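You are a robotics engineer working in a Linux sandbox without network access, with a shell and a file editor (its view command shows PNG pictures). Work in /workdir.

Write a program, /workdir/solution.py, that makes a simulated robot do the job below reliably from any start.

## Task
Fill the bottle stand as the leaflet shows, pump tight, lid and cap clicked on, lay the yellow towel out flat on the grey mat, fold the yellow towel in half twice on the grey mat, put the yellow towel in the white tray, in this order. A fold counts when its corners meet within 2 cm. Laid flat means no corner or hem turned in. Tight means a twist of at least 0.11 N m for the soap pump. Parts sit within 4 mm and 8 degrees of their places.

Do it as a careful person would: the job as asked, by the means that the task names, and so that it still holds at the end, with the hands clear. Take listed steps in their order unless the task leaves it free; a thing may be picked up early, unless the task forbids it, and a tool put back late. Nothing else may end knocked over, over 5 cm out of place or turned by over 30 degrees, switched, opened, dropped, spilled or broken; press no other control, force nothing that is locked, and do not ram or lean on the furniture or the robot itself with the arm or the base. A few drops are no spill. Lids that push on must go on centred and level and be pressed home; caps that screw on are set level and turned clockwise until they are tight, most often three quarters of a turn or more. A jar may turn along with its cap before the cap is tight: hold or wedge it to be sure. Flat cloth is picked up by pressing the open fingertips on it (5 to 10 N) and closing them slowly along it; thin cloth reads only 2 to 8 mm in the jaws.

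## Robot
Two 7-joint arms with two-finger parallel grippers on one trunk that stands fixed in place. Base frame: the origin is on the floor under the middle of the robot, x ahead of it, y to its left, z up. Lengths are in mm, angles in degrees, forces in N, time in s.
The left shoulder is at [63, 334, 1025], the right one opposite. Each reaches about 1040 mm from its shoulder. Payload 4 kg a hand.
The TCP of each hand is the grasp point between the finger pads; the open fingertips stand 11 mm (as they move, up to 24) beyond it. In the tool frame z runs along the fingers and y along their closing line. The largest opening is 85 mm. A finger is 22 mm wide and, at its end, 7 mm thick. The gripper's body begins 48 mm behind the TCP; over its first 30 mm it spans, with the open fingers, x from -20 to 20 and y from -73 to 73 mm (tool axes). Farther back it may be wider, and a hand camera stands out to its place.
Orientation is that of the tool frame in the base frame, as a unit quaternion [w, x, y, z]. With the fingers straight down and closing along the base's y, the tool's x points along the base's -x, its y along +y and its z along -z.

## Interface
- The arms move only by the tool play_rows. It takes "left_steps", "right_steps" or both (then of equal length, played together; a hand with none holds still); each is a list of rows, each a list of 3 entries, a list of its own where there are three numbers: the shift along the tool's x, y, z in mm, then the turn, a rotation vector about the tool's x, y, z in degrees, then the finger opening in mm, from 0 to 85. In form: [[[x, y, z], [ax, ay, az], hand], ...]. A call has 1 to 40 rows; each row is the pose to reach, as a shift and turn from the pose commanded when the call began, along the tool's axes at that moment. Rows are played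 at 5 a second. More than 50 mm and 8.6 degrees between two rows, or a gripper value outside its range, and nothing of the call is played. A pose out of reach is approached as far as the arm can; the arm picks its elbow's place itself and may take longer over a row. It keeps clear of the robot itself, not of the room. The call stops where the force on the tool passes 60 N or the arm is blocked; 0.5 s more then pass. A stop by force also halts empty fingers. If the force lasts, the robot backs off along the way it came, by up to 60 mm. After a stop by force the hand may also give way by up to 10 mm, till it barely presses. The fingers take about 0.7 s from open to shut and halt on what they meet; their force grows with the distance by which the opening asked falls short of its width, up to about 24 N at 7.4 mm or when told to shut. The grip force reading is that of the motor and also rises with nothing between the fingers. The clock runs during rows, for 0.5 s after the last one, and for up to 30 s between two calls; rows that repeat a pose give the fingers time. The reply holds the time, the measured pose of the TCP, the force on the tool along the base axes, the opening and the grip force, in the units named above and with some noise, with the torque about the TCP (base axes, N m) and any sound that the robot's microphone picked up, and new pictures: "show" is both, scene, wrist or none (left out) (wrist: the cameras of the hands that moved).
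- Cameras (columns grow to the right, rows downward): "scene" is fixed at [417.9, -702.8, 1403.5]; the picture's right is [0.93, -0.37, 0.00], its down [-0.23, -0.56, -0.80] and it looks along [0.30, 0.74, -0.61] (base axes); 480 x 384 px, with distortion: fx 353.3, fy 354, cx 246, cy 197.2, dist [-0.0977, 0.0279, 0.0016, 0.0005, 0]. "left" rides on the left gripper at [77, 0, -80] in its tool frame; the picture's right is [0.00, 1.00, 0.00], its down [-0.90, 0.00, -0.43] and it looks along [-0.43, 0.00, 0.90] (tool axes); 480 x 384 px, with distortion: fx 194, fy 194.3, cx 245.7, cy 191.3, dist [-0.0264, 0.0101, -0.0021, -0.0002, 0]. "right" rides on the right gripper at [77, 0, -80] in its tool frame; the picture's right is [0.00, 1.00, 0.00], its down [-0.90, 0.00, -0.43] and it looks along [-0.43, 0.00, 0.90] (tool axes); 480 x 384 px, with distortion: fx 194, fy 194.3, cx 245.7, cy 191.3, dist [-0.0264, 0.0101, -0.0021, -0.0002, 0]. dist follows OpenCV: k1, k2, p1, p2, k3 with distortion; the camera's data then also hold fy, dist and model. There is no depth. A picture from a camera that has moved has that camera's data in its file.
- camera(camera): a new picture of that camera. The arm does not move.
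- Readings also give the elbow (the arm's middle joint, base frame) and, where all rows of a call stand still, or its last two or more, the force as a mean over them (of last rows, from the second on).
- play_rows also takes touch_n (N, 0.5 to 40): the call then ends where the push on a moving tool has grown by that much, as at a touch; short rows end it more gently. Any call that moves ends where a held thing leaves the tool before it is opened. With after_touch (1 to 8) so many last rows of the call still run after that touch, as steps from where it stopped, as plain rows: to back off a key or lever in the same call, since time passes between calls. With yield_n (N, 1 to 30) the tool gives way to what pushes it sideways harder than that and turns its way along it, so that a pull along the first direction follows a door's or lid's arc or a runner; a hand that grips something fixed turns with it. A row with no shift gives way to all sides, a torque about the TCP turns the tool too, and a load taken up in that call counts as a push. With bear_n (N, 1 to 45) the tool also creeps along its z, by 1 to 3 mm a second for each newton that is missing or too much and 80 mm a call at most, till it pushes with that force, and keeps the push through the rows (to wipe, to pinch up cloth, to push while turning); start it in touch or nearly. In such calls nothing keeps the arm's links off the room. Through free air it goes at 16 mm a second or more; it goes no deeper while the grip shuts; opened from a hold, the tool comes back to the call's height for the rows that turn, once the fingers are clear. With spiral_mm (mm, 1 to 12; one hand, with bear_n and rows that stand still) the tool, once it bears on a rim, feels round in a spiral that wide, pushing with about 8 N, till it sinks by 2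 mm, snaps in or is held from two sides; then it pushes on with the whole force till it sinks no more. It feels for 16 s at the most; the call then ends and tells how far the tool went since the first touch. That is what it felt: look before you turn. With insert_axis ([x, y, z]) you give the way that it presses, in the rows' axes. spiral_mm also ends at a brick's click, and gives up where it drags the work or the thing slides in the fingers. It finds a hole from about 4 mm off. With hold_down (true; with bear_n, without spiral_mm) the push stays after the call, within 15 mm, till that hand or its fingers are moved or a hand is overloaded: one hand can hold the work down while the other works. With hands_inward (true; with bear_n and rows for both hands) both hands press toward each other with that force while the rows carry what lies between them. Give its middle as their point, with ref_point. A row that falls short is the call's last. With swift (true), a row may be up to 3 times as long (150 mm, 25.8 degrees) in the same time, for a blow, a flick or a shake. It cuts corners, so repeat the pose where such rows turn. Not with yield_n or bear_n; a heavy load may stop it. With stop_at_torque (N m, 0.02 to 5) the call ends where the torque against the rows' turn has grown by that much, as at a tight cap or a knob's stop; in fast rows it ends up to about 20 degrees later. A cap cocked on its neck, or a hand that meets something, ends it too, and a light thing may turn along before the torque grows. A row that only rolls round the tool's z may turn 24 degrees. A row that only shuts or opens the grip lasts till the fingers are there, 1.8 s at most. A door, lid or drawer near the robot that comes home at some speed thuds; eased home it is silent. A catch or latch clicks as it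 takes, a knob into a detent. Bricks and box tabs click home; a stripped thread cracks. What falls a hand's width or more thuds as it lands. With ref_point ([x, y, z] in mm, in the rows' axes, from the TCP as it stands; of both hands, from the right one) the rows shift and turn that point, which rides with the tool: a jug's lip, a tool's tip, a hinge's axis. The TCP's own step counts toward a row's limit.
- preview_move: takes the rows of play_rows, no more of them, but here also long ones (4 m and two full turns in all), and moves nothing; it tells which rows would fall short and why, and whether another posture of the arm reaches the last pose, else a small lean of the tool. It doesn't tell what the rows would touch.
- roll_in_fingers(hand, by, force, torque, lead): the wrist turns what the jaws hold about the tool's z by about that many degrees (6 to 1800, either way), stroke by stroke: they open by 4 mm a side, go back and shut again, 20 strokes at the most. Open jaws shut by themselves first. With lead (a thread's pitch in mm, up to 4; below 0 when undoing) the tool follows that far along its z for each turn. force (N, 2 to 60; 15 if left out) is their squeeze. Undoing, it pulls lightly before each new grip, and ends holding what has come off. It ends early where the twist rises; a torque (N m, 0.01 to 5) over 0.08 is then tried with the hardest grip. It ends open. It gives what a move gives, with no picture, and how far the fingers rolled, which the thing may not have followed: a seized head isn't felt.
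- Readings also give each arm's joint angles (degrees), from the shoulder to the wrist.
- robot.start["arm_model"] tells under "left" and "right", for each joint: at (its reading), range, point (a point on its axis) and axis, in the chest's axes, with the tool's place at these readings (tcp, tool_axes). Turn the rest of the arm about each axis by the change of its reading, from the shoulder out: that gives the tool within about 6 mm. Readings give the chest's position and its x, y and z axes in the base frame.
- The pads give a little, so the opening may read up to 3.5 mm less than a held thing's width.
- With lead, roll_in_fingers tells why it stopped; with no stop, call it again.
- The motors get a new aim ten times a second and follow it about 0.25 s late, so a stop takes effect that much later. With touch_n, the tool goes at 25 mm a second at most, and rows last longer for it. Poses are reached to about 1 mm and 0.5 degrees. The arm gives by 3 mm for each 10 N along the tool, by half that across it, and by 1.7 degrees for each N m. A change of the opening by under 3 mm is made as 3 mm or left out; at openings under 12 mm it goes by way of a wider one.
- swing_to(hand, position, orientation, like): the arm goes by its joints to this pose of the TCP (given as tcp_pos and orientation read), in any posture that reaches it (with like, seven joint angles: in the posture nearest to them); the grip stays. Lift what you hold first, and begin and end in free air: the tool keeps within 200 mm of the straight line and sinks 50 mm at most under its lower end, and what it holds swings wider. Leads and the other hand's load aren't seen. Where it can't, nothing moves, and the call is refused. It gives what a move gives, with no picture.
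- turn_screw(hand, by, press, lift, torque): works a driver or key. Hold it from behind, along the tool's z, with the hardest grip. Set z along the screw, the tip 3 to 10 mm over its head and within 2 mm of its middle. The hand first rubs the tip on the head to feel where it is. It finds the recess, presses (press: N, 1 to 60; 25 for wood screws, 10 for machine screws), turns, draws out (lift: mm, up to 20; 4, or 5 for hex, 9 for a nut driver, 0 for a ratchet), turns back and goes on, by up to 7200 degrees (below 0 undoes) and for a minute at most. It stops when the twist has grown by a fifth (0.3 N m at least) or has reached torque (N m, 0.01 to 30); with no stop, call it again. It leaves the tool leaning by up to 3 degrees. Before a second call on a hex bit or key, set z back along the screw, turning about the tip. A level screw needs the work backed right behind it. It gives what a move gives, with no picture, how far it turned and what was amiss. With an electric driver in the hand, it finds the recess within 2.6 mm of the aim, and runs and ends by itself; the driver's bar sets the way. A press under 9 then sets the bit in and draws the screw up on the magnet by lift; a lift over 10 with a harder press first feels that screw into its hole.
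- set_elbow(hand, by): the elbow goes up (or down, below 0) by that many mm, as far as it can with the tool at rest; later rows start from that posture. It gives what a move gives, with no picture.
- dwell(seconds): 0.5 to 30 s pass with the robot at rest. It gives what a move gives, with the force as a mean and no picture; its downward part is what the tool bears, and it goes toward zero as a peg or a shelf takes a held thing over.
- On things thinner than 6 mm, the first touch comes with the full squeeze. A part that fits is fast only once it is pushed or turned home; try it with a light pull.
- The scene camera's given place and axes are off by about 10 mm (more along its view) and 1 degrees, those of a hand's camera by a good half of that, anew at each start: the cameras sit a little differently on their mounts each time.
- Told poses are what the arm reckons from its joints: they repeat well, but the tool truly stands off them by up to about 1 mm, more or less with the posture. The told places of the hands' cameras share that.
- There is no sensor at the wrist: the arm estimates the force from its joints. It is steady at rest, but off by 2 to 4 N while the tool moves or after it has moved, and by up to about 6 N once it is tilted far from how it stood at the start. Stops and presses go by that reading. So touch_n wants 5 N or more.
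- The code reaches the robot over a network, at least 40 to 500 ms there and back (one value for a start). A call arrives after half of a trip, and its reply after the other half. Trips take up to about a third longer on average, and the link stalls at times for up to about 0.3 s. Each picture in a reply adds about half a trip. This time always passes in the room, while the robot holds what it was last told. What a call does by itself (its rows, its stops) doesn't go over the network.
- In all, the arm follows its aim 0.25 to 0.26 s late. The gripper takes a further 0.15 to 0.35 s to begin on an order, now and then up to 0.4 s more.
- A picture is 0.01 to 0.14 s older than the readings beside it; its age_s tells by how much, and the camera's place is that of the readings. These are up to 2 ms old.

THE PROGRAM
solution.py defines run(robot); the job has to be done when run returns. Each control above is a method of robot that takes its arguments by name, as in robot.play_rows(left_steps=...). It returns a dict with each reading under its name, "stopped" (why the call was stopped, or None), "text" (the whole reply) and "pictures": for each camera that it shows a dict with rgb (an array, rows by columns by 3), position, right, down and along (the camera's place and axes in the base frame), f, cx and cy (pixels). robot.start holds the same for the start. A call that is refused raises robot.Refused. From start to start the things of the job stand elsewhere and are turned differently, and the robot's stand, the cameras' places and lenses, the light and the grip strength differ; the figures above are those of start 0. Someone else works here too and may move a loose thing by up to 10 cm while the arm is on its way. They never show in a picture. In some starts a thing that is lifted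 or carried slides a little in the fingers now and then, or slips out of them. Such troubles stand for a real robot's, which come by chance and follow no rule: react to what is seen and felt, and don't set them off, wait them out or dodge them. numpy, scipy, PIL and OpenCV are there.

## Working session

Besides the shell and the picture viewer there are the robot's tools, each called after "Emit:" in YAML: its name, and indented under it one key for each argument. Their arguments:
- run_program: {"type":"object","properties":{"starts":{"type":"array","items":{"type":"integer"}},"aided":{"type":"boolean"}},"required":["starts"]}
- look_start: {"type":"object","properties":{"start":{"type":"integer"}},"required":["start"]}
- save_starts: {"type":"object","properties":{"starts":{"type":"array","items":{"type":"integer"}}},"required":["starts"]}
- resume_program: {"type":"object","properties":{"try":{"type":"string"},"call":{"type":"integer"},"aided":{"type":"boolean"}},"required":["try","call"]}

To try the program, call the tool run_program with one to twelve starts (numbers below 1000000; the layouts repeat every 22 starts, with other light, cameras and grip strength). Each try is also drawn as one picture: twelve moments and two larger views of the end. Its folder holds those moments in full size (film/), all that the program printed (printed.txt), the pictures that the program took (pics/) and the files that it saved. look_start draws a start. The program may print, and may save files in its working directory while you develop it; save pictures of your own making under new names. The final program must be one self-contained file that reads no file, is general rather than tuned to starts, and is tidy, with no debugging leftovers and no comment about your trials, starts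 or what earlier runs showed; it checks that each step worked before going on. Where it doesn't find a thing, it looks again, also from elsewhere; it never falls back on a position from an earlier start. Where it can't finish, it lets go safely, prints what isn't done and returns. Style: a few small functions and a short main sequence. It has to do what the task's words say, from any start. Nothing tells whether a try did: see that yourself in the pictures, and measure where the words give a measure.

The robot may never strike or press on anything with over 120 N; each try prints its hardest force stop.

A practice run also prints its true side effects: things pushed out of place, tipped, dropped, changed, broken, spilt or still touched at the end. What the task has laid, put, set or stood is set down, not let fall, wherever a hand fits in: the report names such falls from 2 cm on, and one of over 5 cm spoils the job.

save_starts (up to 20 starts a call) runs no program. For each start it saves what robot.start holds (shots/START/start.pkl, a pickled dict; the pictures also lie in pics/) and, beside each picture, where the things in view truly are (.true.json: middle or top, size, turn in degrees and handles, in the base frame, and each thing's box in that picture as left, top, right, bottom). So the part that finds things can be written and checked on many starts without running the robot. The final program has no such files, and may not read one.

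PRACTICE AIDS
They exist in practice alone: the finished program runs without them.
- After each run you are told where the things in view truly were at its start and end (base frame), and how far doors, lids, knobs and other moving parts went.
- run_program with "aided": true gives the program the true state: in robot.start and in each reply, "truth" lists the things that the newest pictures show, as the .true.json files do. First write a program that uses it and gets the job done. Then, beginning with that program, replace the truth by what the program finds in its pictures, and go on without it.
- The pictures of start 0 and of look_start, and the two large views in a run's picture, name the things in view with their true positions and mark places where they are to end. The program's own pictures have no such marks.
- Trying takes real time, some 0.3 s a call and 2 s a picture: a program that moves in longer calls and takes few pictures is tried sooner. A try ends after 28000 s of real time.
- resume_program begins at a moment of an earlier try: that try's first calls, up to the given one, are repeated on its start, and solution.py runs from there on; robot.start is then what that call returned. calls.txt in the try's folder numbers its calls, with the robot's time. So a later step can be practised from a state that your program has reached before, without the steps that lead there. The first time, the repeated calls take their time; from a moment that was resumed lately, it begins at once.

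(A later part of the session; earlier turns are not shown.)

Emit:
run_program:
  starts: [0,3,9,13,15,19,20,10]
  aided: true

```text
start 0: the program ran to its end; ended at 165 s after 70 calls; force stops 0; side effects: none; picture: runs/010_start0/film.png
truly, at the start (base frame, mm): soap bottle middle [667.0, 529.0, 791.0], turned -99.0 degrees; freshener jar middle [548.0, 472.0, 767.0], turned 105.0 degrees; gargle bottle middle [617.0, 323.0, 784.0], turned 79.0 degrees; soap pump middle [675.0, 447.0, 763.0], turned -154.0 degrees; vented lid middle [633.0, 634.0, 749.0], turned 169.0 degrees; dosing cap middle [539.0, 321.0, 752.0], turned -68.0 degrees; yellow towel middle [925.0, -164.0, 758.0], its own corners [[898.0, -189.0, 743.0], [948.0, -261.0, 743.0], [961.0, -50.0, 743.0], [773.0, -96.0, 748.0]], 39% lying open; grey mat top [715.0, 90.0, 744.0], turned -90.0 degrees; white tray top [632.0, -280.0, 744.0], turned -87.0 degrees; pump holder middle [655.0, 410.0, 791.0], turned -90.0 degrees; white tray middle [632.0, -280.0, 752.0], turned -87.0 degrees; bottle stand middle [760.0, 413.0, 753.0], turned -90.0 degrees
truly, at the end (base frame, mm): soap bottle middle [667.0, 529.0, 791.0], turned -99.0 degrees; freshener jar middle [548.0, 472.0, 767.0], turned 105.0 degrees; gargle bottle middle [617.0, 323.0, 784.0], turned 79.0 degrees; soap pump middle [675.0, 447.0, 763.0], turned -154.0 degrees; vented lid middle [633.0, 634.0, 749.0], turned 169.0 degrees; dosing cap middle [539.0, 321.0, 752.0], turned -68.0 degrees; yellow towel middle [635.0, 89.0, 754.0], its own corners [[667.0, -70.0, 749.0], [785.0, 9.0, 747.0], [598.0, 236.0, 776.0], [644.0, 232.0, 747.0]], 48% lying open; grey mat top [715.0, 90.0, 744.0], turned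 -90.0 degrees; white tray top [632.0, -280.0, 744.0], turned -87.0 degrees; pump holder middle [655.0, 410.0, 791.0], turned -90.0 degrees; bottle stand middle [760.0, 413.0, 753.0], turned -90.0 degrees; leaflet middle [991.0, 427.0, 873.0], turned -77.0 degrees

start 3: the program ran to its end; ended at 163 s after 73 calls; force stops 0; side effects: hand towel is still touched; picture: runs/010_start3/film.png
truly, at the start (base frame, mm): soap bottle middle [681.0, 643.0, 791.0], turned 97.0 degrees; freshener jar middle [547.0, 464.0, 767.0], turned 97.0 degrees; gargle bottle middle [639.0, 309.0, 784.0], turned -121.0 degrees; soap pump middle [632.0, 415.0, 752.0], turned -64.0 degrees; vented lid middle [557.0, 321.0, 749.0], turned -113.0 degrees; dosing cap middle [671.0, 530.0, 752.0], turned 136.0 degrees; yellow towel middle [937.0, -196.0, 757.0], its own corners [[906.0, -217.0, 743.0], [943.0, -298.0, 744.0], [1008.0, -88.0, 743.0], [791.0, -118.0, 744.0]], 40% lying open; grey mat top [715.0, 90.0, 744.0], turned -90.0 degrees; white tray top [637.0, -268.0, 744.0], turned -94.0 degrees; pump holder middle [658.0, 411.0, 791.0], turned -93.0 degrees; white tray middle [637.0, -268.0, 752.0], turned -94.0 degrees; bottle stand middle [760.0, 413.0, 753.0], turned -90.0 degrees
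truly, at the end (base frame, mm): soap bottle middle [681.0, 643.0, 791.0], turned 97.0 degrees; freshener jar middle [547.0, 464.0, 767.0], turned 97.0 degrees; gargle bottle middle [639.0, 309.0, 784.0], turned -121.0 degrees; soap pump middle [632.0, 415.0, 752.0], turned -64.0 degrees; vented lid middle [557.0, 321.0, 749.0], turned -113.0 degrees; dosing cap middle [671.0, 530.0, 752.0], turned 136.0 degrees; yellow towel middle [661.0, -1.0, 908.0], its own corners [[621.0, -62.0, 786.0], [689.0, -60.0, 907.0], [682.0, 13.0, 937.0], [741.0, 85.0, 902.0]], 15% lying open; grey mat top [715.0, 90.0, 744.0], turned -90.0 degrees; white tray top [637.0, -268.0, 744.0], turned -94.0 degrees; pump holder middle [658.0, 411.0, 791.0], turned -93.0 degrees; bottle stand middle [760.0, 413.0, 753.0], turned -90.0 degrees; white tray middle [637.0, -268.0, 752.0], turned -94.0 degrees

start 9: the program ran to its end; ended at 170 s after 70 calls; force stops 0; side effects: none; picture: runs/010_start9/film.png
truly, at the start (base frame, mm): soap bottle middle [655.0, 498.0, 791.0], turned -90.0 degrees; freshener jar middle [554.0, 430.0, 767.0], turned -86.0 degrees; gargle bottle middle [674.0, 326.0, 784.0], turned -90.0 degrees; soap pump middle [702.0, 574.0, 752.0], turned 179.0 degrees; vented lid middle [553.0, 353.0, 749.0], turned 106.0 degrees; dosing cap middle [592.0, 547.0, 752.0], turned -88.0 degrees; yellow towel middle [931.0, -183.0, 759.0], its own corners [[890.0, -199.0, 743.0], [958.0, -278.0, 743.0], [970.0, -43.0, 744.0], [800.0, -101.0, 747.0]], 37% lying open; grey mat top [715.0, 90.0, 744.0], turned -90.0 degrees; white tray top [641.0, -293.0, 744.0], turned -92.0 degrees; pump holder middle [655.0, 410.0, 791.0], turned -90.0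 degrees; white tray middle [641.0, -293.0, 752.0], turned -92.0 degrees; bottle stand middle [760.0, 413.0, 753.0], turned -90.0 degrees
truly, at the end (base frame, mm): soap bottle middle [655.0, 498.0, 791.0], turned -90.0 degrees; freshener jar middle [554.0, 430.0, 767.0], turned -86.0 degrees; gargle bottle middle [674.0, 326.0, 784.0], turned -90.0 degrees; soap pump middle [702.0, 574.0, 752.0], turned 179.0 degrees; vented lid middle [553.0, 353.0, 749.0], turned 106.0 degrees; dosing cap middle [592.0, 547.0, 752.0], turned -88.0 degrees; yellow towel middle [639.0, 129.0, 753.0], its own corners [[666.0, -50.0, 747.0], [795.0, 63.0, 747.0], [616.0, 305.0, 746.0], [655.0, 262.0, 747.0]], 53% lying open; grey mat top [715.0, 90.0, 744.0], turned -90.0 degrees; white tray top [641.0, -293.0, 744.0], turned -92.0 degrees; bottle stand middle [783.0, 419.0, 753.0], turned -78.0 degrees; pump holder middle [655.0, 410.0, 791.0], turned -90.0 degrees; leaflet middle [1022.0, 252.0, 873.0], turned -84.0 degrees

start 13: the program ran to its end; ended at 122 s after 54 calls; force stops 0; side effects: none; picture: runs/010_start13/film.png
truly, at the start (base frame, mm): soap bottle middle [733.0, 566.0, 791.0], turned 163.0 degrees; freshener jar middle [637.0, 527.0, 767.0], turned -73.0 degrees; gargle bottle middle [529.0, 321.0, 784.0], turned -83.0 degrees; soap pump middle [633.0, 380.0, 752.0], turned 160.0 degrees; vented lid middle [535.0, 403.0, 749.0], turned -63.0 degrees; dosing cap middle [544.0, 491.0, 752.0], turned -68.0 degrees; yellow towel middle [917.0, -174.0, 758.0], its own corners [[895.0, -190.0, 743.0], [928.0, -275.0, 745.0], [980.0, -52.0, 745.0], [783.0, -84.0, 747.0]], 37% lying open; grey mat top [715.0, 90.0, 744.0],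 turned -90.0 degrees; white tray top [634.0, -249.0, 744.0], turned -87.0 degrees; white tray middle [634.0, -249.0, 752.0], turned -87.0 degrees; pump holder middle [672.0, 355.0, 791.0], turned -96.0 degrees
truly, at the end (base frame, mm): soap bottle middle [733.0, 566.0, 791.0], turned 163.0 degrees; freshener jar middle [637.0, 527.0, 767.0], turned -73.0 degrees; gargle bottle middle [531.0, 344.0, 784.0], turned -98.0 degrees; soap pump middle [633.0, 380.0, 752.0], turned 160.0 degrees; vented lid middle [535.0, 403.0, 749.0], turned -63.0 degrees; dosing cap middle [544.0, 491.0, 752.0], turned -68.0 degrees; yellow towel middle [589.0, -22.0, 764.0], its own corners [[532.0, -92.0, 747.0], [576.0, -89.0, 763.0], [617.0, -40.0, 794.0], [621.0, 19.0, 775.0]], 19% lying open; grey mat top [715.0, 90.0, 744.0], turned -90.0 degrees; white tray top [634.0, -249.0, 744.0], turned -87.0 degrees; pump holder middle [672.0, 355.0, 791.0], turned -96.0 degrees; bottle stand middle [760.0, 413.0, 753.0], turned -90.0 degrees; white tray middle [634.0, -249.0, 752.0], turned -87.0 degrees

start 15: the program ran to its end; ended at 166 s after 70 calls; force stops 0; side effects: none; picture: runs/010_start15/film.png
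truly, at the start (base frame, mm): soap bottle middle [648.0, 523.0, 791.0], turned 113.0 degrees; freshener jar middle [566.0, 438.0, 767.0], turned -88.0 degrees; gargle bottle middle [678.0, 332.0, 784.0], turned -67.0 degrees; soap pump middle [518.0, 513.0, 752.0], turned 130.0 degrees; vented lid middle [493.0, 349.0, 749.0], turned 165.0 degrees; dosing cap middle [568.0, 343.0, 752.0], turned -56.0 degrees; yellow towel middle [923.0, -159.0, 759.0], its own corners [[872.0, -180.0, 743.0], [920.0, -248.0, 743.0], [1024.0, -45.0, 746.0], [814.0, -82.0, 747.0]], 36% lying open; grey mat top [715.0, 90.0, 744.0], turned -90.0 degrees; white tray top [645.0, -245.0, 744.0], turned -90.0 degrees; white tray middle [645.0, -245.0, 752.0], turned -90.0 degrees; pump holder middle [655.0, 410.0, 791.0], turned -90.0 degrees; bottle stand middle [760.0, 413.0, 753.0], turned -90.0 degrees
truly, at the end (base frame, mm): soap bottle middle [648.0, 523.0, 791.0], turned 113.0 degrees; freshener jar middle [566.0, 438.0, 767.0], turned -88.0 degrees; gargle bottle middle [678.0, 332.0, 784.0], turned -67.0 degrees; soap pump middle [518.0, 513.0, 752.0], turned 130.0 degrees; vented lid middle [493.0, 349.0, 749.0], turned 165.0 degrees; dosing cap middle [568.0, 343.0, 752.0], turned -56.0 degrees; yellow towel middle [714.0, 2.0, 757.0], its own corners [[769.0, -79.0, 747.0], [795.0, -22.0, 806.0], [768.0, 78.0, 758.0], [613.0, -62.0, 755.0]], 40% lying open; grey mat top [715.0, 90.0, 744.0], turned -90.0 degrees; white tray top [645.0, -245.0, 744.0], turned -90.0 degrees; pump holder middle [655.0, 410.0, 791.0], turned -90.0 degrees; bottle stand middle [760.0, 413.0, 753.0], turned -90.0 degrees; leaflet middle [1058.0, 288.0, 873.0], turned -91.0 degrees; white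 tray middle [645.0, -245.0, 752.0], turned -90.0 degrees

start 19: the program ran to its end; ended at 128 s after 54 calls; force stops 0; side effects: hand towel is still touched; picture: runs/010_start19/film.png
truly, at the start (base frame, mm): soap bottle middle [667.0, 559.0, 791.0], turned -116.0 degrees; freshener jar middle [540.0, 500.0, 767.0], turned -96.0 degrees; gargle bottle middle [671.0, 331.0, 784.0], turned -96.0 degrees; soap pump middle [605.0, 427.0, 752.0], turned -4.0 degrees; vented lid middle [525.0, 411.0, 749.0], turned 173.0 degrees; dosing cap middle [553.0, 327.0, 752.0], turned -105.0 degrees; yellow towel middle [943.0, -173.0, 757.0], its own corners [[919.0, -194.0, 743.0], [947.0, -278.0, 744.0], [1008.0, -65.0, 743.0], [793.0, -105.0, 745.0]], 40% lying open; grey mat top [715.0, 90.0, 744.0], turned -90.0 degrees; white tray top [626.0, -238.0, 744.0], turned -87.0 degrees; white tray middle [626.0, -238.0, 752.0], turned -87.0 degrees; pump holder middle [655.0, 410.0, 791.0], turned -90.0 degrees
truly, at the end (base frame, mm): soap bottle middle [667.0, 559.0, 791.0], turned -116.0 degrees; freshener jar middle [540.0, 500.0, 767.0], turned -96.0 degrees; gargle bottle middle [671.0, 331.0, 784.0], turned -96.0 degrees; soap pump middle [605.0, 427.0, 752.0], turned -4.0 degrees; vented lid middle [525.0, 411.0, 749.0], turned 173.0 degrees; dosing cap middle [553.0, 327.0, 752.0], turned -105.0 degrees; yellow towel middle [627.0, 15.0, 884.0], its own corners [[629.0, 11.0, 747.0], [605.0, -16.0, 747.0], [596.0, -17.0, 991.0], [653.0, 57.0, 956.0]], 11% lying open; grey mat top [715.0, 90.0, 744.0], turned -90.0 degrees; white tray top [626.0, -238.0, 744.0], turned -87.0 degrees; pump holder middle [655.0, 410.0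, 791.0], turned -90.0 degrees; bottle stand middle [760.0, 413.0, 753.0], turned -90.0 degrees; white tray middle [626.0, -238.0, 752.0], turned -87.0 degrees

start 20: the program ran to its end; ended at 132 s after 52 calls; force stops 0; side effects: none; picture: runs/010_start20/film.png
truly, at the start (base frame, mm): soap bottle middle [664.0, 638.0, 791.0], turned -83.0 degrees; freshener jar middle [527.0, 492.0, 767.0], turned -163.0 degrees; gargle bottle middle [520.0, 322.0, 784.0], turned -77.0 degrees; soap pump middle [642.0, 421.0, 752.0], turned -58.0 degrees; vented lid middle [621.0, 497.0, 749.0], turned -159.0 degrees; dosing cap middle [651.0, 317.0, 752.0], turned 21.0 degrees; yellow towel middle [914.0, -174.0, 758.0], its own corners [[890.0, -198.0, 743.0], [932.0, -279.0, 744.0], [967.0, -53.0, 743.0], [771.0, -90.0, 749.0]], 37% lying open; grey mat top [715.0, 90.0, 744.0], turned -90.0 degrees; white tray top [640.0, -234.0, 744.0], turned -89.0 degrees; pump holder middle [659.0, 419.0, 791.0], turned -90.0 degrees; white tray middle [640.0, -234.0, 752.0], turned -89.0 degrees; bottle stand middle [760.0, 413.0, 753.0], turned -90.0 degrees
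truly, at the end (base frame, mm): soap bottle middle [664.0, 638.0, 791.0], turned -83.0 degrees; freshener jar middle [527.0, 492.0, 767.0], turned -163.0 degrees; gargle bottle middle [518.0, 329.0, 784.0], turned -85.0 degrees; soap pump middle [642.0, 421.0, 752.0], turned -58.0 degrees; vented lid middle [621.0, 497.0, 749.0], turned -159.0 degrees; dosing cap middle [651.0, 317.0, 752.0], turned 21.0 degrees; yellow towel middle [597.0, -3.0, 765.0], its own corners [[525.0, -57.0, 749.0], [575.0, -64.0, 766.0], [638.0, -5.0, 794.0], [652.0, 37.0, 777.0]], 19% lying open; grey mat top [715.0, 90.0, 744.0], turned -90.0 degrees; white tray top [640.0, -234.0, 744.0], turned -89.0 degrees; pump holder middle [659.0, 419.0, 791.0], turned -90.0 degrees; bottle stand middle [760.0, 413.0, 753.0], turned -90.0 degrees; white tray middle [640.0, -234.0, 752.0], turned -89.0 degrees; leaflet middle [1015.0, 384.0, 873.0], turned -88.0 degrees

start 10: the program ran to its end; ended at 118 s after 54 calls; force stops 0; side effects: hand towel is still touched; picture: runs/010_start10/film.png
truly, at the start (base frame, mm): soap bottle middle [694.0, 632.0, 791.0], turned -168.0 degrees; freshener jar middle [594.0, 623.0, 767.0], turned -23.0 degrees; gargle bottle middle [660.0, 328.0, 784.0], turned -90.0 degrees; soap pump middle [653.0, 480.0, 752.0], turned 164.0 degrees; vented lid middle [560.0, 431.0, 749.0], turned -89.0 degrees; dosing cap middle [572.0, 360.0, 752.0], turned 174.0 degrees; yellow towel middle [917.0, -198.0, 759.0], its own corners [[884.0, -223.0, 743.0], [926.0, -299.0, 743.0], [996.0, -85.0, 745.0], [785.0, -95.0, 749.0]], 37% lying open; grey mat top [715.0, 90.0, 744.0], turned -90.0 degrees; white tray top [645.0, -245.0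, 744.0], turned -90.0 degrees; white tray middle [645.0, -245.0, 752.0], turned -90.0 degrees; pump holder middle [652.0, 395.0, 791.0], turned -86.0 degrees
truly, at the end (base frame, mm): soap bottle middle [694.0, 632.0, 791.0], turned -168.0 degrees; freshener jar middle [594.0, 623.0, 767.0], turned -23.0 degrees; gargle bottle middle [660.0, 328.0, 784.0], turned -90.0 degrees; soap pump middle [653.0, 480.0, 752.0], turned 164.0 degrees; vented lid middle [560.0, 431.0, 749.0], turned -89.0 degrees; dosing cap middle [572.0, 360.0, 752.0], turned 174.0 degrees; yellow towel middle [620.0, 38.0, 882.0], its own corners [[608.0, 54.0, 772.0], [592.0, 54.0, 768.0], [568.0, 76.0, 880.0], [591.0, 57.0, 912.0]], 14% lying open; grey mat top [715.0, 90.0, 744.0], turned -90.0 degrees; white tray top [645.0, -245.0, 744.0], turned -90.0 degrees; pump holder middle [652.0, 395.0, 791.0], turned -86.0 degrees; bottle stand middle [760.0, 413.0, 753.0], turned -90.0 degrees; white tray middle [645.0, -245.0, 752.0], turned -90.0 degrees
```

```bash
cd /workdir; ls dev tools runs | head -120
```

```text
dev:
base0.py
devlog.py
m_motion.py
x1.py
x2.py
x3.py
x4.py
xc.py

runs:
003_start18
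004_start1
005_start1
006_start1
006_start10
006_start2
006_start3
006_start4
006_start9
007_start1
007_start13
007_start19
007_start3
007_start7
007_start9
008_start1
008_start13
008_start19
008_start3
008_start7
008_start9
009_start0
009_start1
009_start13
009_start14
009_start15
009_start17
009_start19
009_start20
009_start3
009_start7
009_start8
009_start9
010_start0
010_start10
010_start13
010_start15
010_start19
010_start20
010_start3
010_start9

tools:
mont.py
ov.py
vm.py
```

```bash
cd /workdir; cat dev/m_motion.py dev/devlog.py dev/xc.py dev/x4.py
```

```text
import numpy as np
import cv2
from scipy import ndimage
from scipy.optimize import least_squares
from scipy.spatial.transform import Rotation

UP = np.array([0.0, 0.0, 1.0])
UPPER_ARM, FOREARM, WRIST = 420.8, 314.4, 309.5


class Trouble(Exception):
    """A step did not work."""


# ---------------------------------------------------------------- geometry

def norm(v):
    return np.linalg.norm(v, axis=-1)


def unit(v):
    v = np.asarray(v, float)
    return v / np.maximum(norm(v), 1e-9)[..., None]


def wrap(angle, period=360.0):
    return (angle + period / 2) % period - period / 2


def heading(v):
    return np.degrees(np.arctan2(v[1], v[0]))


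def toward(azimuth):
    return np.array([np.cos(np.radians(azimuth)), np.sin(np.radians(azimuth)), 0.0])


def at_height(p, z):
    return np.array([p[0], p[1], z], float)


def turn(vector):
    """Rotation matrix of a rotation vector in degrees."""
    return cv2.Rodrigues(np.radians(np.asarray(vector, float)))[0]


def turn_of(R):
    return np.degrees(Rotation.from_matrix(R).as_rotvec())


def cross(a, b):
    return np.array([a[1] * b[2] - a[2] * b[1], a[2] * b[0] - a[0] * b[2], a[0] * b[1] - a[1] * b[0]])


def swing_between(a, b):
    """The smallest rotation that takes one direction to another."""
    axis = cross(a, b)
    return turn(unit(axis) * np.degrees(np.arctan2(norm(axis), a @ b)))


def aim(azimuth, tilt=0.0):
    """Tool axes: camera side toward the azimuth, fingers leaning that way from straight down."""
    return turn(azimuth * UP) @ turn([0, -tilt, 0]) @ np.diag([1.0, -1.0, -1.0])


def tip_length(opening):
    """How far the fingertips stand beyond the TCP."""
    return np.sqrt(57.15 ** 2 - (opening / 2 - 5.5) ** 2) - 32.6


# ---------------------------------------------------------------- arms

class Hand:
    """One arm: the pose it was last told, what it reads and what it can reach."""

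    def __init__(self, rig, name):
        self.rig, self.name = rig, name
        start = rig.reply
        model = start["arm_model"][name]
        self.shoulder = start["chest position"] + np.array(model["point"][1]) @ start["chest axes"]
        self.base_sign = np.sign(model["axis"][0][2])
        self.roll_sign = np.sign(np.dot(model["axis"][6], model["tool_axes"][2]))
        self.opening = min(85.0, self.read("width"))
        self.p, self.R = self.pose()

    def read(self, what):
        return np.array(self.rig.reply[f"{self.name}_{what}"], float)

    def pose(self):
        return self.read("tcp_pos"), Rotation.from_quat(np.roll(self.read("orientation"), -1)).as_matrix()

    def posture(self, p, R):
        """Stretch, wrist bend, roll of the last joint, roll of forearm plus tool, and the elbow at its highest."""
        wrist = p - WRIST * R[:, 2]
        stretch = norm(wrist - self.shoulder)
        line = (wrist - self.shoulder) / stretch
        along = min(UPPER_ARM, (stretch ** 2 + UPPER_ARM ** 2 - FOREARM ** 2) / (2 * stretch))
        side = unit([-line[1], line[0], 0])
        elbow = self.shoulder + along * line + np.sqrt(UPPER_ARM ** 2 - along ** 2) * unit(UP - line[2] * line)
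        fore = unit(wrist - elbow)
        hinge = cross(fore, R[:, 2])
        hinge = hinge * np.sign(hinge @ side) + 0.15 * side
        carried = swing_between(fore, R[:, 2]) @ side
        last, whole = (np.degrees(np.arctan2(-v @ R[:, 0], -v @ R[:, 1])) for v in (hinge, carried))
        return stretch, np.degrees(np.arccos(np.clip(fore @ R[:, 2], -1, 1))), last, whole, elbow

    def ease(self, p, R):
        """Room to the nearest limit of the arm: 1 is comfortable, under 0 out of reach."""
        stretch, bend, last, whole, _ = self.posture(p, R)
        return min((731 - stretch) / 40, (stretch - 280) / 40, (114 - bend) / 15,
                   (170 - max(abs(last), abs(whole))) / 30, 1.0)

    def line_to(self, p, R, step, swing):
        """Poses on the straight way to a pose, rolling the way round that the last joint allows."""
        lean = turn_of(swing_between(self.R[:, 2], R[:, 2]))
        roll = turn_of((turn(lean) @ self.R).T @ R)[2]

        def poses(roll, n):
            return [(self.p + (p - self.p) * s, turn(lean * s) @ self.R @ turn(roll * s * UP))
                    for s in np.arange(1, n + 1) / n]

        if abs(roll) + norm(lean) > 20:
            joints = self.read("joint angles")
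            rolls = [self.roll_sign * (joints[4] + joints[6])] + [self.posture(*pose)[3] for pose in poses(roll, 8)]
            roll -= 360 * np.round(np.unwrap(rolls, period=360)[-1] / 360)
        count = max(norm(p - self.p) / step, np.hypot(roll, norm(lean)) / swing, 1)
        return lambda n: poses(roll, n), int(np.ceil(count))


class Rig:
    """The robot, with its newest readings and moves in the base frame."""

    def __init__(self, robot):
        self.robot, self.reply = robot, robot.start
        self.hands = self.left, self.right = Hand(self, "left"), Hand(self, "right")

    def other(self, hand):
        return self.right if hand is self.left else self.left

    def play(self, tracks, **options):
        """Plays {hand: [(place, axes, opening), ...]}; tells why it stopped, or None."""
        length = len(next(iter(tracks.values())))
        for first in range(0, length, 40):
            rows = {h.name + "_steps": [[((p - h.p) @ h.R).tolist(), turn_of(h.R.T @ R).tolist(), float(g)]
                                        for p, R, g in track[first:first + 40]] for h, track in tracks.items()}
            self.reply = self.robot.play_rows(**rows, **options)
            for hand, track in tracks.items():
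                hand.p, hand.R, hand.opening = track[first:first + 40][-1]
                p, R = hand.pose()
                if self.reply["stopped"] or "bear_n" in options or norm(p - hand.p) > 8:
                    hand.p, hand.R = p, R
            if self.reply["stopped"]:
                return self.reply["stopped"]
        return None

    def move(self, goals, step=45.0, swing=8.0, **options):
        """Moves {hand: (place, axes, opening)} on straight lines; None keeps a value."""
        lines, counts = {}, []
        for hand, (p, R, _) in goals.items():
            lines[hand], count = hand.line_to(hand.p if p is None else np.asarray(p, float),
                                              hand.R if R is None else R, step, swing)
            counts.append(count)
        return self.play({hand: [(p, R, hand.opening if goals[hand][2] is None else goals[hand][2])
                                 for p, R in line(max(counts))] for hand, line in lines.items()}, **options)

    def go(self, hand, p=None, R=None, opening=None, **options):
        return self.move({hand: (p, R, opening)}, **options)

    def swing(self, hand, p, R):
        """Goes to a pose by the joints, ending with the elbow up."""
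        _, bend, last, _, elbow = hand.posture(p, R)
        upper, wrist = elbow - hand.shoulder, p - WRIST * R[:, 2]
        like = [hand.base_sign * heading(upper), np.degrees(np.arccos(unit(upper)[2])), 0,
                np.degrees(np.arccos(unit(upper) @ unit(wrist - elbow))), 0, bend, hand.roll_sign * last]
        self.reply = self.robot.swing_to(hand=hand.name, position=np.asarray(p, float).tolist(), like=np.array(like).tolist(),
                                         orientation=np.roll(Rotation.from_matrix(R).as_quat(), 1).tolist())
        hand.p, hand.R = hand.pose()

# ---- development aids
import os, time, pickle, json, re
START = int(re.search(r'start(\d+)', os.getcwd()).group(1)) if re.search(r'start(\d+)', os.getcwd()) else -1
_LOG = open('log.txt', 'a') if START >= 0 else None
np.set_printoptions(precision=1, suppress=True, linewidth=200)
def log(*a):
    print(*a, file=_LOG, flush=True)
class Spy:
    def __init__(s, robot):
        s._r = robot; s.start = robot.start; s.Refused = robot.Refused; s.n = 0; s.t0 = time.time(); s.last = robot.start; s.truth = robot.start.get('truth'); s.k = 0
    def __getattr__(s, name):
        def call(**kw):
            try:
                r = getattr(s._r, name)(**kw)
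            except s.Refused as e:
                log('REFUSED', name, e); raise
            s.n += 1
            if 'time_s' in r: s.last = r
            if r.get('truth') is not None: s.truth = r['truth']
            hs = [h for h in ('left', 'right') if h + '_steps' in kw or kw.get('hand') == h]
            o = {k: (v if not isinstance(v, list) else np.round(v, 2).tolist()) for k, v in kw.items() if not k.endswith('_steps')}
            msg = f"#{s.n} t={r.get('time_s')} rt={time.time()-s.t0:.0f} {name} {o}"
            if 'time_s' in r:
                for h in hs:
                    msg += f" | {h[0]} n={len(kw.get(h+'_steps',[]))} p={r[h+'_tcp_pos']} w={r[h+'_width']} gf={r[h+'_grip_force']} F={r[h+'_ft_force']} Tz={r[h+'_torque'][2]} q={np.round(r[h+'_joint angles']).astype(int).tolist()}"
            extra = [l for l in r['text'].split('\n') if not re.match(r'(left_|right_|chest|time_s|taken|left joints allow|right joints allow)', l)]
            log(msg, ('STOP ' + str(r['stopped'])) if r['stopped'] else '', *extra)
            for cam, pic in r['pictures'].items():
                s.k += 1
                os.makedirs('v', exist_ok=True)
                pickle.dump({'cam': cam, 'pic': pic, 'state': {k: v for k, v in s.last.items() if k not in ('pictures', 'arm_model', 'truth')}, 'truth': r.get('truth')}, open(f'v/{s.n:03d}_{cam}.pkl', 'wb'))
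            return r
        return call
    def thing(s, name, key='centre'):
        return next((t for t in s.truth if t['name'] == name and key in t), None)

FAST = dict(step=80, swing=15, swift=True)
def pinch_pose(point, A, opening=0):
    """TCP for which the lowest line of the fingertips lies on the point."""
    return point - A[:, 2] * tip_length(opening) + A[:, 0] * 9 * np.clip(A[2, 0] * 8, -1, 1)

def lean_for(hand, point, az, least=0, want=0.3):
    best = None
    for tilt in range(least, 66, 5):
        A = aim(az, tilt); e = min(hand.ease(pinch_pose(point + h * UP, A, 30), A) for h in (0, 40))
        if e >= want: return A
        if best is None or e > best[0]: best = e, A
    log('no ease', hand.name, point, az, best[0])
    return best[1]

def pinch(rig, goals, opening=44, force=8, lift=30, hover=3):
    rig.move({h: (pinch_pose(p + 40 * UP, A, opening), A, opening) for h, (p, A) in goals.items()}, **FAST)
    rig.move({h: (pinch_pose(p + hover * UP, A, opening), A, opening) for h, (p, A) in goals.items()}, step=15)
    for h in goals:
        rig.play({h: [(h.p, h.R, w) for w in [opening] * 3 + [0, 0]]}, bear_n=force, insert_axis=(-UP @ h.R).tolist())
    if lift: rig.move({h: (h.p + lift * UP, None, None) for h in goals}, step=15)
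    log('PINCH', {h.name: float(h.read('width')) for h in goals})
    return all(h.read('width') > 1 for h in goals)

def truth(robot, tag, cam='right'):
    robot.camera(camera=cam)
    t = robot.thing('yellow towel'); log('TRUTH', tag, t and (np.array(t['own_corners']).astype(int).tolist(), t['lies_open'], t['top_z']))
    return np.array(t['own_corners']) if t else None

def carry(rig, ways, **kw):
    """ways: hand -> [(point, az, tilt)], linear between way points"""
    for h in ways: ways[h] = [(np.array(p, float), a, t) for p, a, t in ways[h]]
    tr = {h: [] for h in ways}; prev = {h: (h.p, h.R) for h in ways}
    for i in range(len(next(iter(ways.values())))):
        seg = {h: (pinch_pose(w[i][0], aim(*w[i][1:])), aim(*w[i][1:])) for h, w in ways.items()}
        n = int(np.ceil(max(max(norm(seg[h][0] - prev[h][0]) / kw.get('step', 30), norm(turn_of(prev[h][1].T @ seg[h][1])) / 8, 1) for h in ways)))
        for h in ways:
            rv = turn_of(prev[h][1].T @ seg[h][1])
            tr[h] += [(prev[h][0] + (seg[h][0] - prev[h][0]) * k / n, prev[h][1] @ turn(rv * k / n), h.opening) for k in range(1, n + 1)]
        prev = seg
    return rig.play(tr)

def release(rig, hands, style='back', opening=44):
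    if style == 'press':
        for h in hands: rig.play({h: [(h.p, h.R, w) for w in [0] * 3]}, bear_n=4, insert_axis=(-UP @ h.R).tolist())
    rig.move({h: (None, None, opening) for h in hands})
    if style == 'up':
        rig.play({h: [(h.p + d * UP, h.R, opening) for d in (15, 40, 80)] for h in hands})
    else:
        rig.play({h: [(h.p - d * h.R[:, 2] + e * UP, h.R, opening) for d, e in ((15, 0), (40, 0), (60, 25), (60, 60))] for h in hands})

def run(robot):
    robot = Spy(robot); rig = Rig(robot); L, R = rig.hands
    V = {0: 0, 3: 1, 9: 2, 13: 3, 15: 4, 19: 5, 20: 6, 10: 7}[START]
    park = {L: (np.array([480., 430, 1000]), aim(0, 10)), R: (np.array([480., -330, 1000]), aim(0, 10))}
    for h in (L, R): rig.swing(h, *park[h])
    def look(tag):
        rig.move({R: ([640, 20, 980], aim(30, 20), 85), L: (*park[L], 85)}, **FAST)
        c = truth(robot, tag); return c, np.array(robot.thing('yellow towel')['centre'])
    def inset(c, k, d=33):
        return at_height(c[k] + d * unit(unit(at_height(c[k - 1] - c[k], 0)) + unit(at_height(c[(k + 1) % 4] - c[k], 0))), 747)
    tw = robot.thing('yellow towel'); c = np.array(tw['own_corners']); cen = np.array(tw['centre'])
    for d in (42, 60):
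        P = at_height(c[3] + unit(at_height(cen - c[3], 0)) * d, 745)
        if pinch(rig, {R: (P, lean_for(R, P, heading(P - R.shoulder)))}, opening=48): break
    carry(rig, {R: [([700, 20, 850], 25, 25), ([580, 190, 790], 30, 20), ([575, 205, 755], 30, 20)]})
    release(rig, [R])
    for attempt in range(3):
        c, cen = look('dragged')
        if attempt and robot.thing('yellow towel')['lies_open'] > 0.95: break
        pairs = [(i, j) for i in range(4) for j in ((i + 1) % 4, (i - 1) % 4) if norm(c[i] - c[j]) > 270]
        i, j = max(pairs, key=lambda p: -max(norm(c[p[0]] - L.shoulder), norm(c[p[1]] - R.shoulder), 880) + 0.3 * (c[p[0]][1] - c[p[1]][1]))
        Pa, Pb = inset(c, i), inset(c, j); W = min(norm(c[i] - c[j]), 312) - 44
        log('pair', i, j, W)
        if not pinch(rig, {L: (Pa, lean_for(L, Pa, heading(Pa - L.shoulder), 15)), R: (Pb, lean_for(R, Pb, heading(Pb - R.shoulder), 15))}):
            release(rig, [L, R]); continue
        way = [(760, 1000, 40), (890, 1065, 50), (900, 1035, 50), (865, 1005, 50), (595, 760, 40), (583, 750, 40)]
        st = carry(rig, {h: [([x, 90 + s * W / 2, z], -s * 20, t) for x, z, t in way] for h, s in ((L, 1), (R, -1))})
        release(rig, [L, R], ['back', 'press'][V % 2])
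    # fold 1
    far = sorted(np.argsort(c[:, 0])[2:], key=lambda k: -c[k][1]); near = sorted(np.argsort(c[:, 0])[:2], key=lambda k: -c[k][1])
    end_tilt = [45, 60][V // 2 % 2]; apex = [110, 80][V // 4]
    goals, ways = {}, {}
    for h, a, b, s in ((L, far[0], near[0], 1), (R, far[1], near[1], -1)):
        P, Q = inset(c, a), inset(c, b); A = lean_for(h, P, -s * 15, 20); goals[h] = (P, A); t0 = np.degrees(np.arcsin(A[2, 0]))
        ways[h] = [(P + (Q - P) * f + z * UP, -s * 15, t0 + (end_tilt - t0) * f) for f, z in ((0.12, 0.5 * apex), (0.35, apex), (0.6, apex), (0.88, 0.5 * apex), (1, 12))]
    pinch(rig, goals, lift=15)
    carry(rig, ways, step=25); truth(robot, 'f1 held', 'left')
    release(rig, [L, R])
    c, cen = look('fold1'); log('F1', [np.round(c[a] - c[b]).tolist() for a, b in zip(far, near)])
    # fold 2
    depth = 165
    lft, rgt = (c[far[0]] + c[near[0]]) / 2, (c[far[1]] + c[near[1]]) / 2
    v = unit(at_height(lft - rgt, 0)); u = cross(v, UP)
    along = [78, 55][V % 2]
    P = at_height(lft + along * u - 28 * v, 753); Q = at_height(rgt + along * u + 28 * v, 753)
    az = heading(v) - 10; A = lean_for(R, P, az, 20); t0 = np.degrees(np.arcsin(A[2, 0]))
    pinch(rig, {R: (P, A)}, opening=[44, 60][V // 2 % 2], force=[8, 12][V // 4], lift=15, hover=5)
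    carry(rig, {R: [(P + (Q - P) * f + z * UP, az, t0 + (50 - t0) * f) for f, z in ((0.12, 50), (0.35, 100), (0.6, 100), (0.88, 55), (1, 18))]}, step=25)
    truth(robot, 'f2 held', 'right')
    release(rig, [R])
    c, cen = look('fold2'); log('F2', np.round(c - c.mean(0)).tolist())
    rig.go(R, [600, -20, 860], aim(20, 25), **FAST); robot.camera(camera='right')
    # carry
    q = c.mean(0); style = V % 4
    if style == 0: P, az, op = q + 75 * u + 120 * v, heading(v), 60
    if style == 1: P, az, op = q + 22 * u + 22 * v, heading(u + v), 85
    if style == 2: P, az, op = q + 125 * u + 122 * v, heading(u + v), 85
    if style == 3: P, az, op = q + 78 * u + 75 * v, heading(u), 85
    P = at_height(P, 755)
    pinch(rig, {R: (P, lean_for(R, P, az, 0))}, opening=op, force=10, lift=30, hover=15)
    rig.go(R, R.p + 150 * UP, step=25); truth(robot, 'lifted', 'scene')
    rig.go(L, [560, 200, 900], aim(-70, 60), **FAST); robot.camera(camera='left')
```

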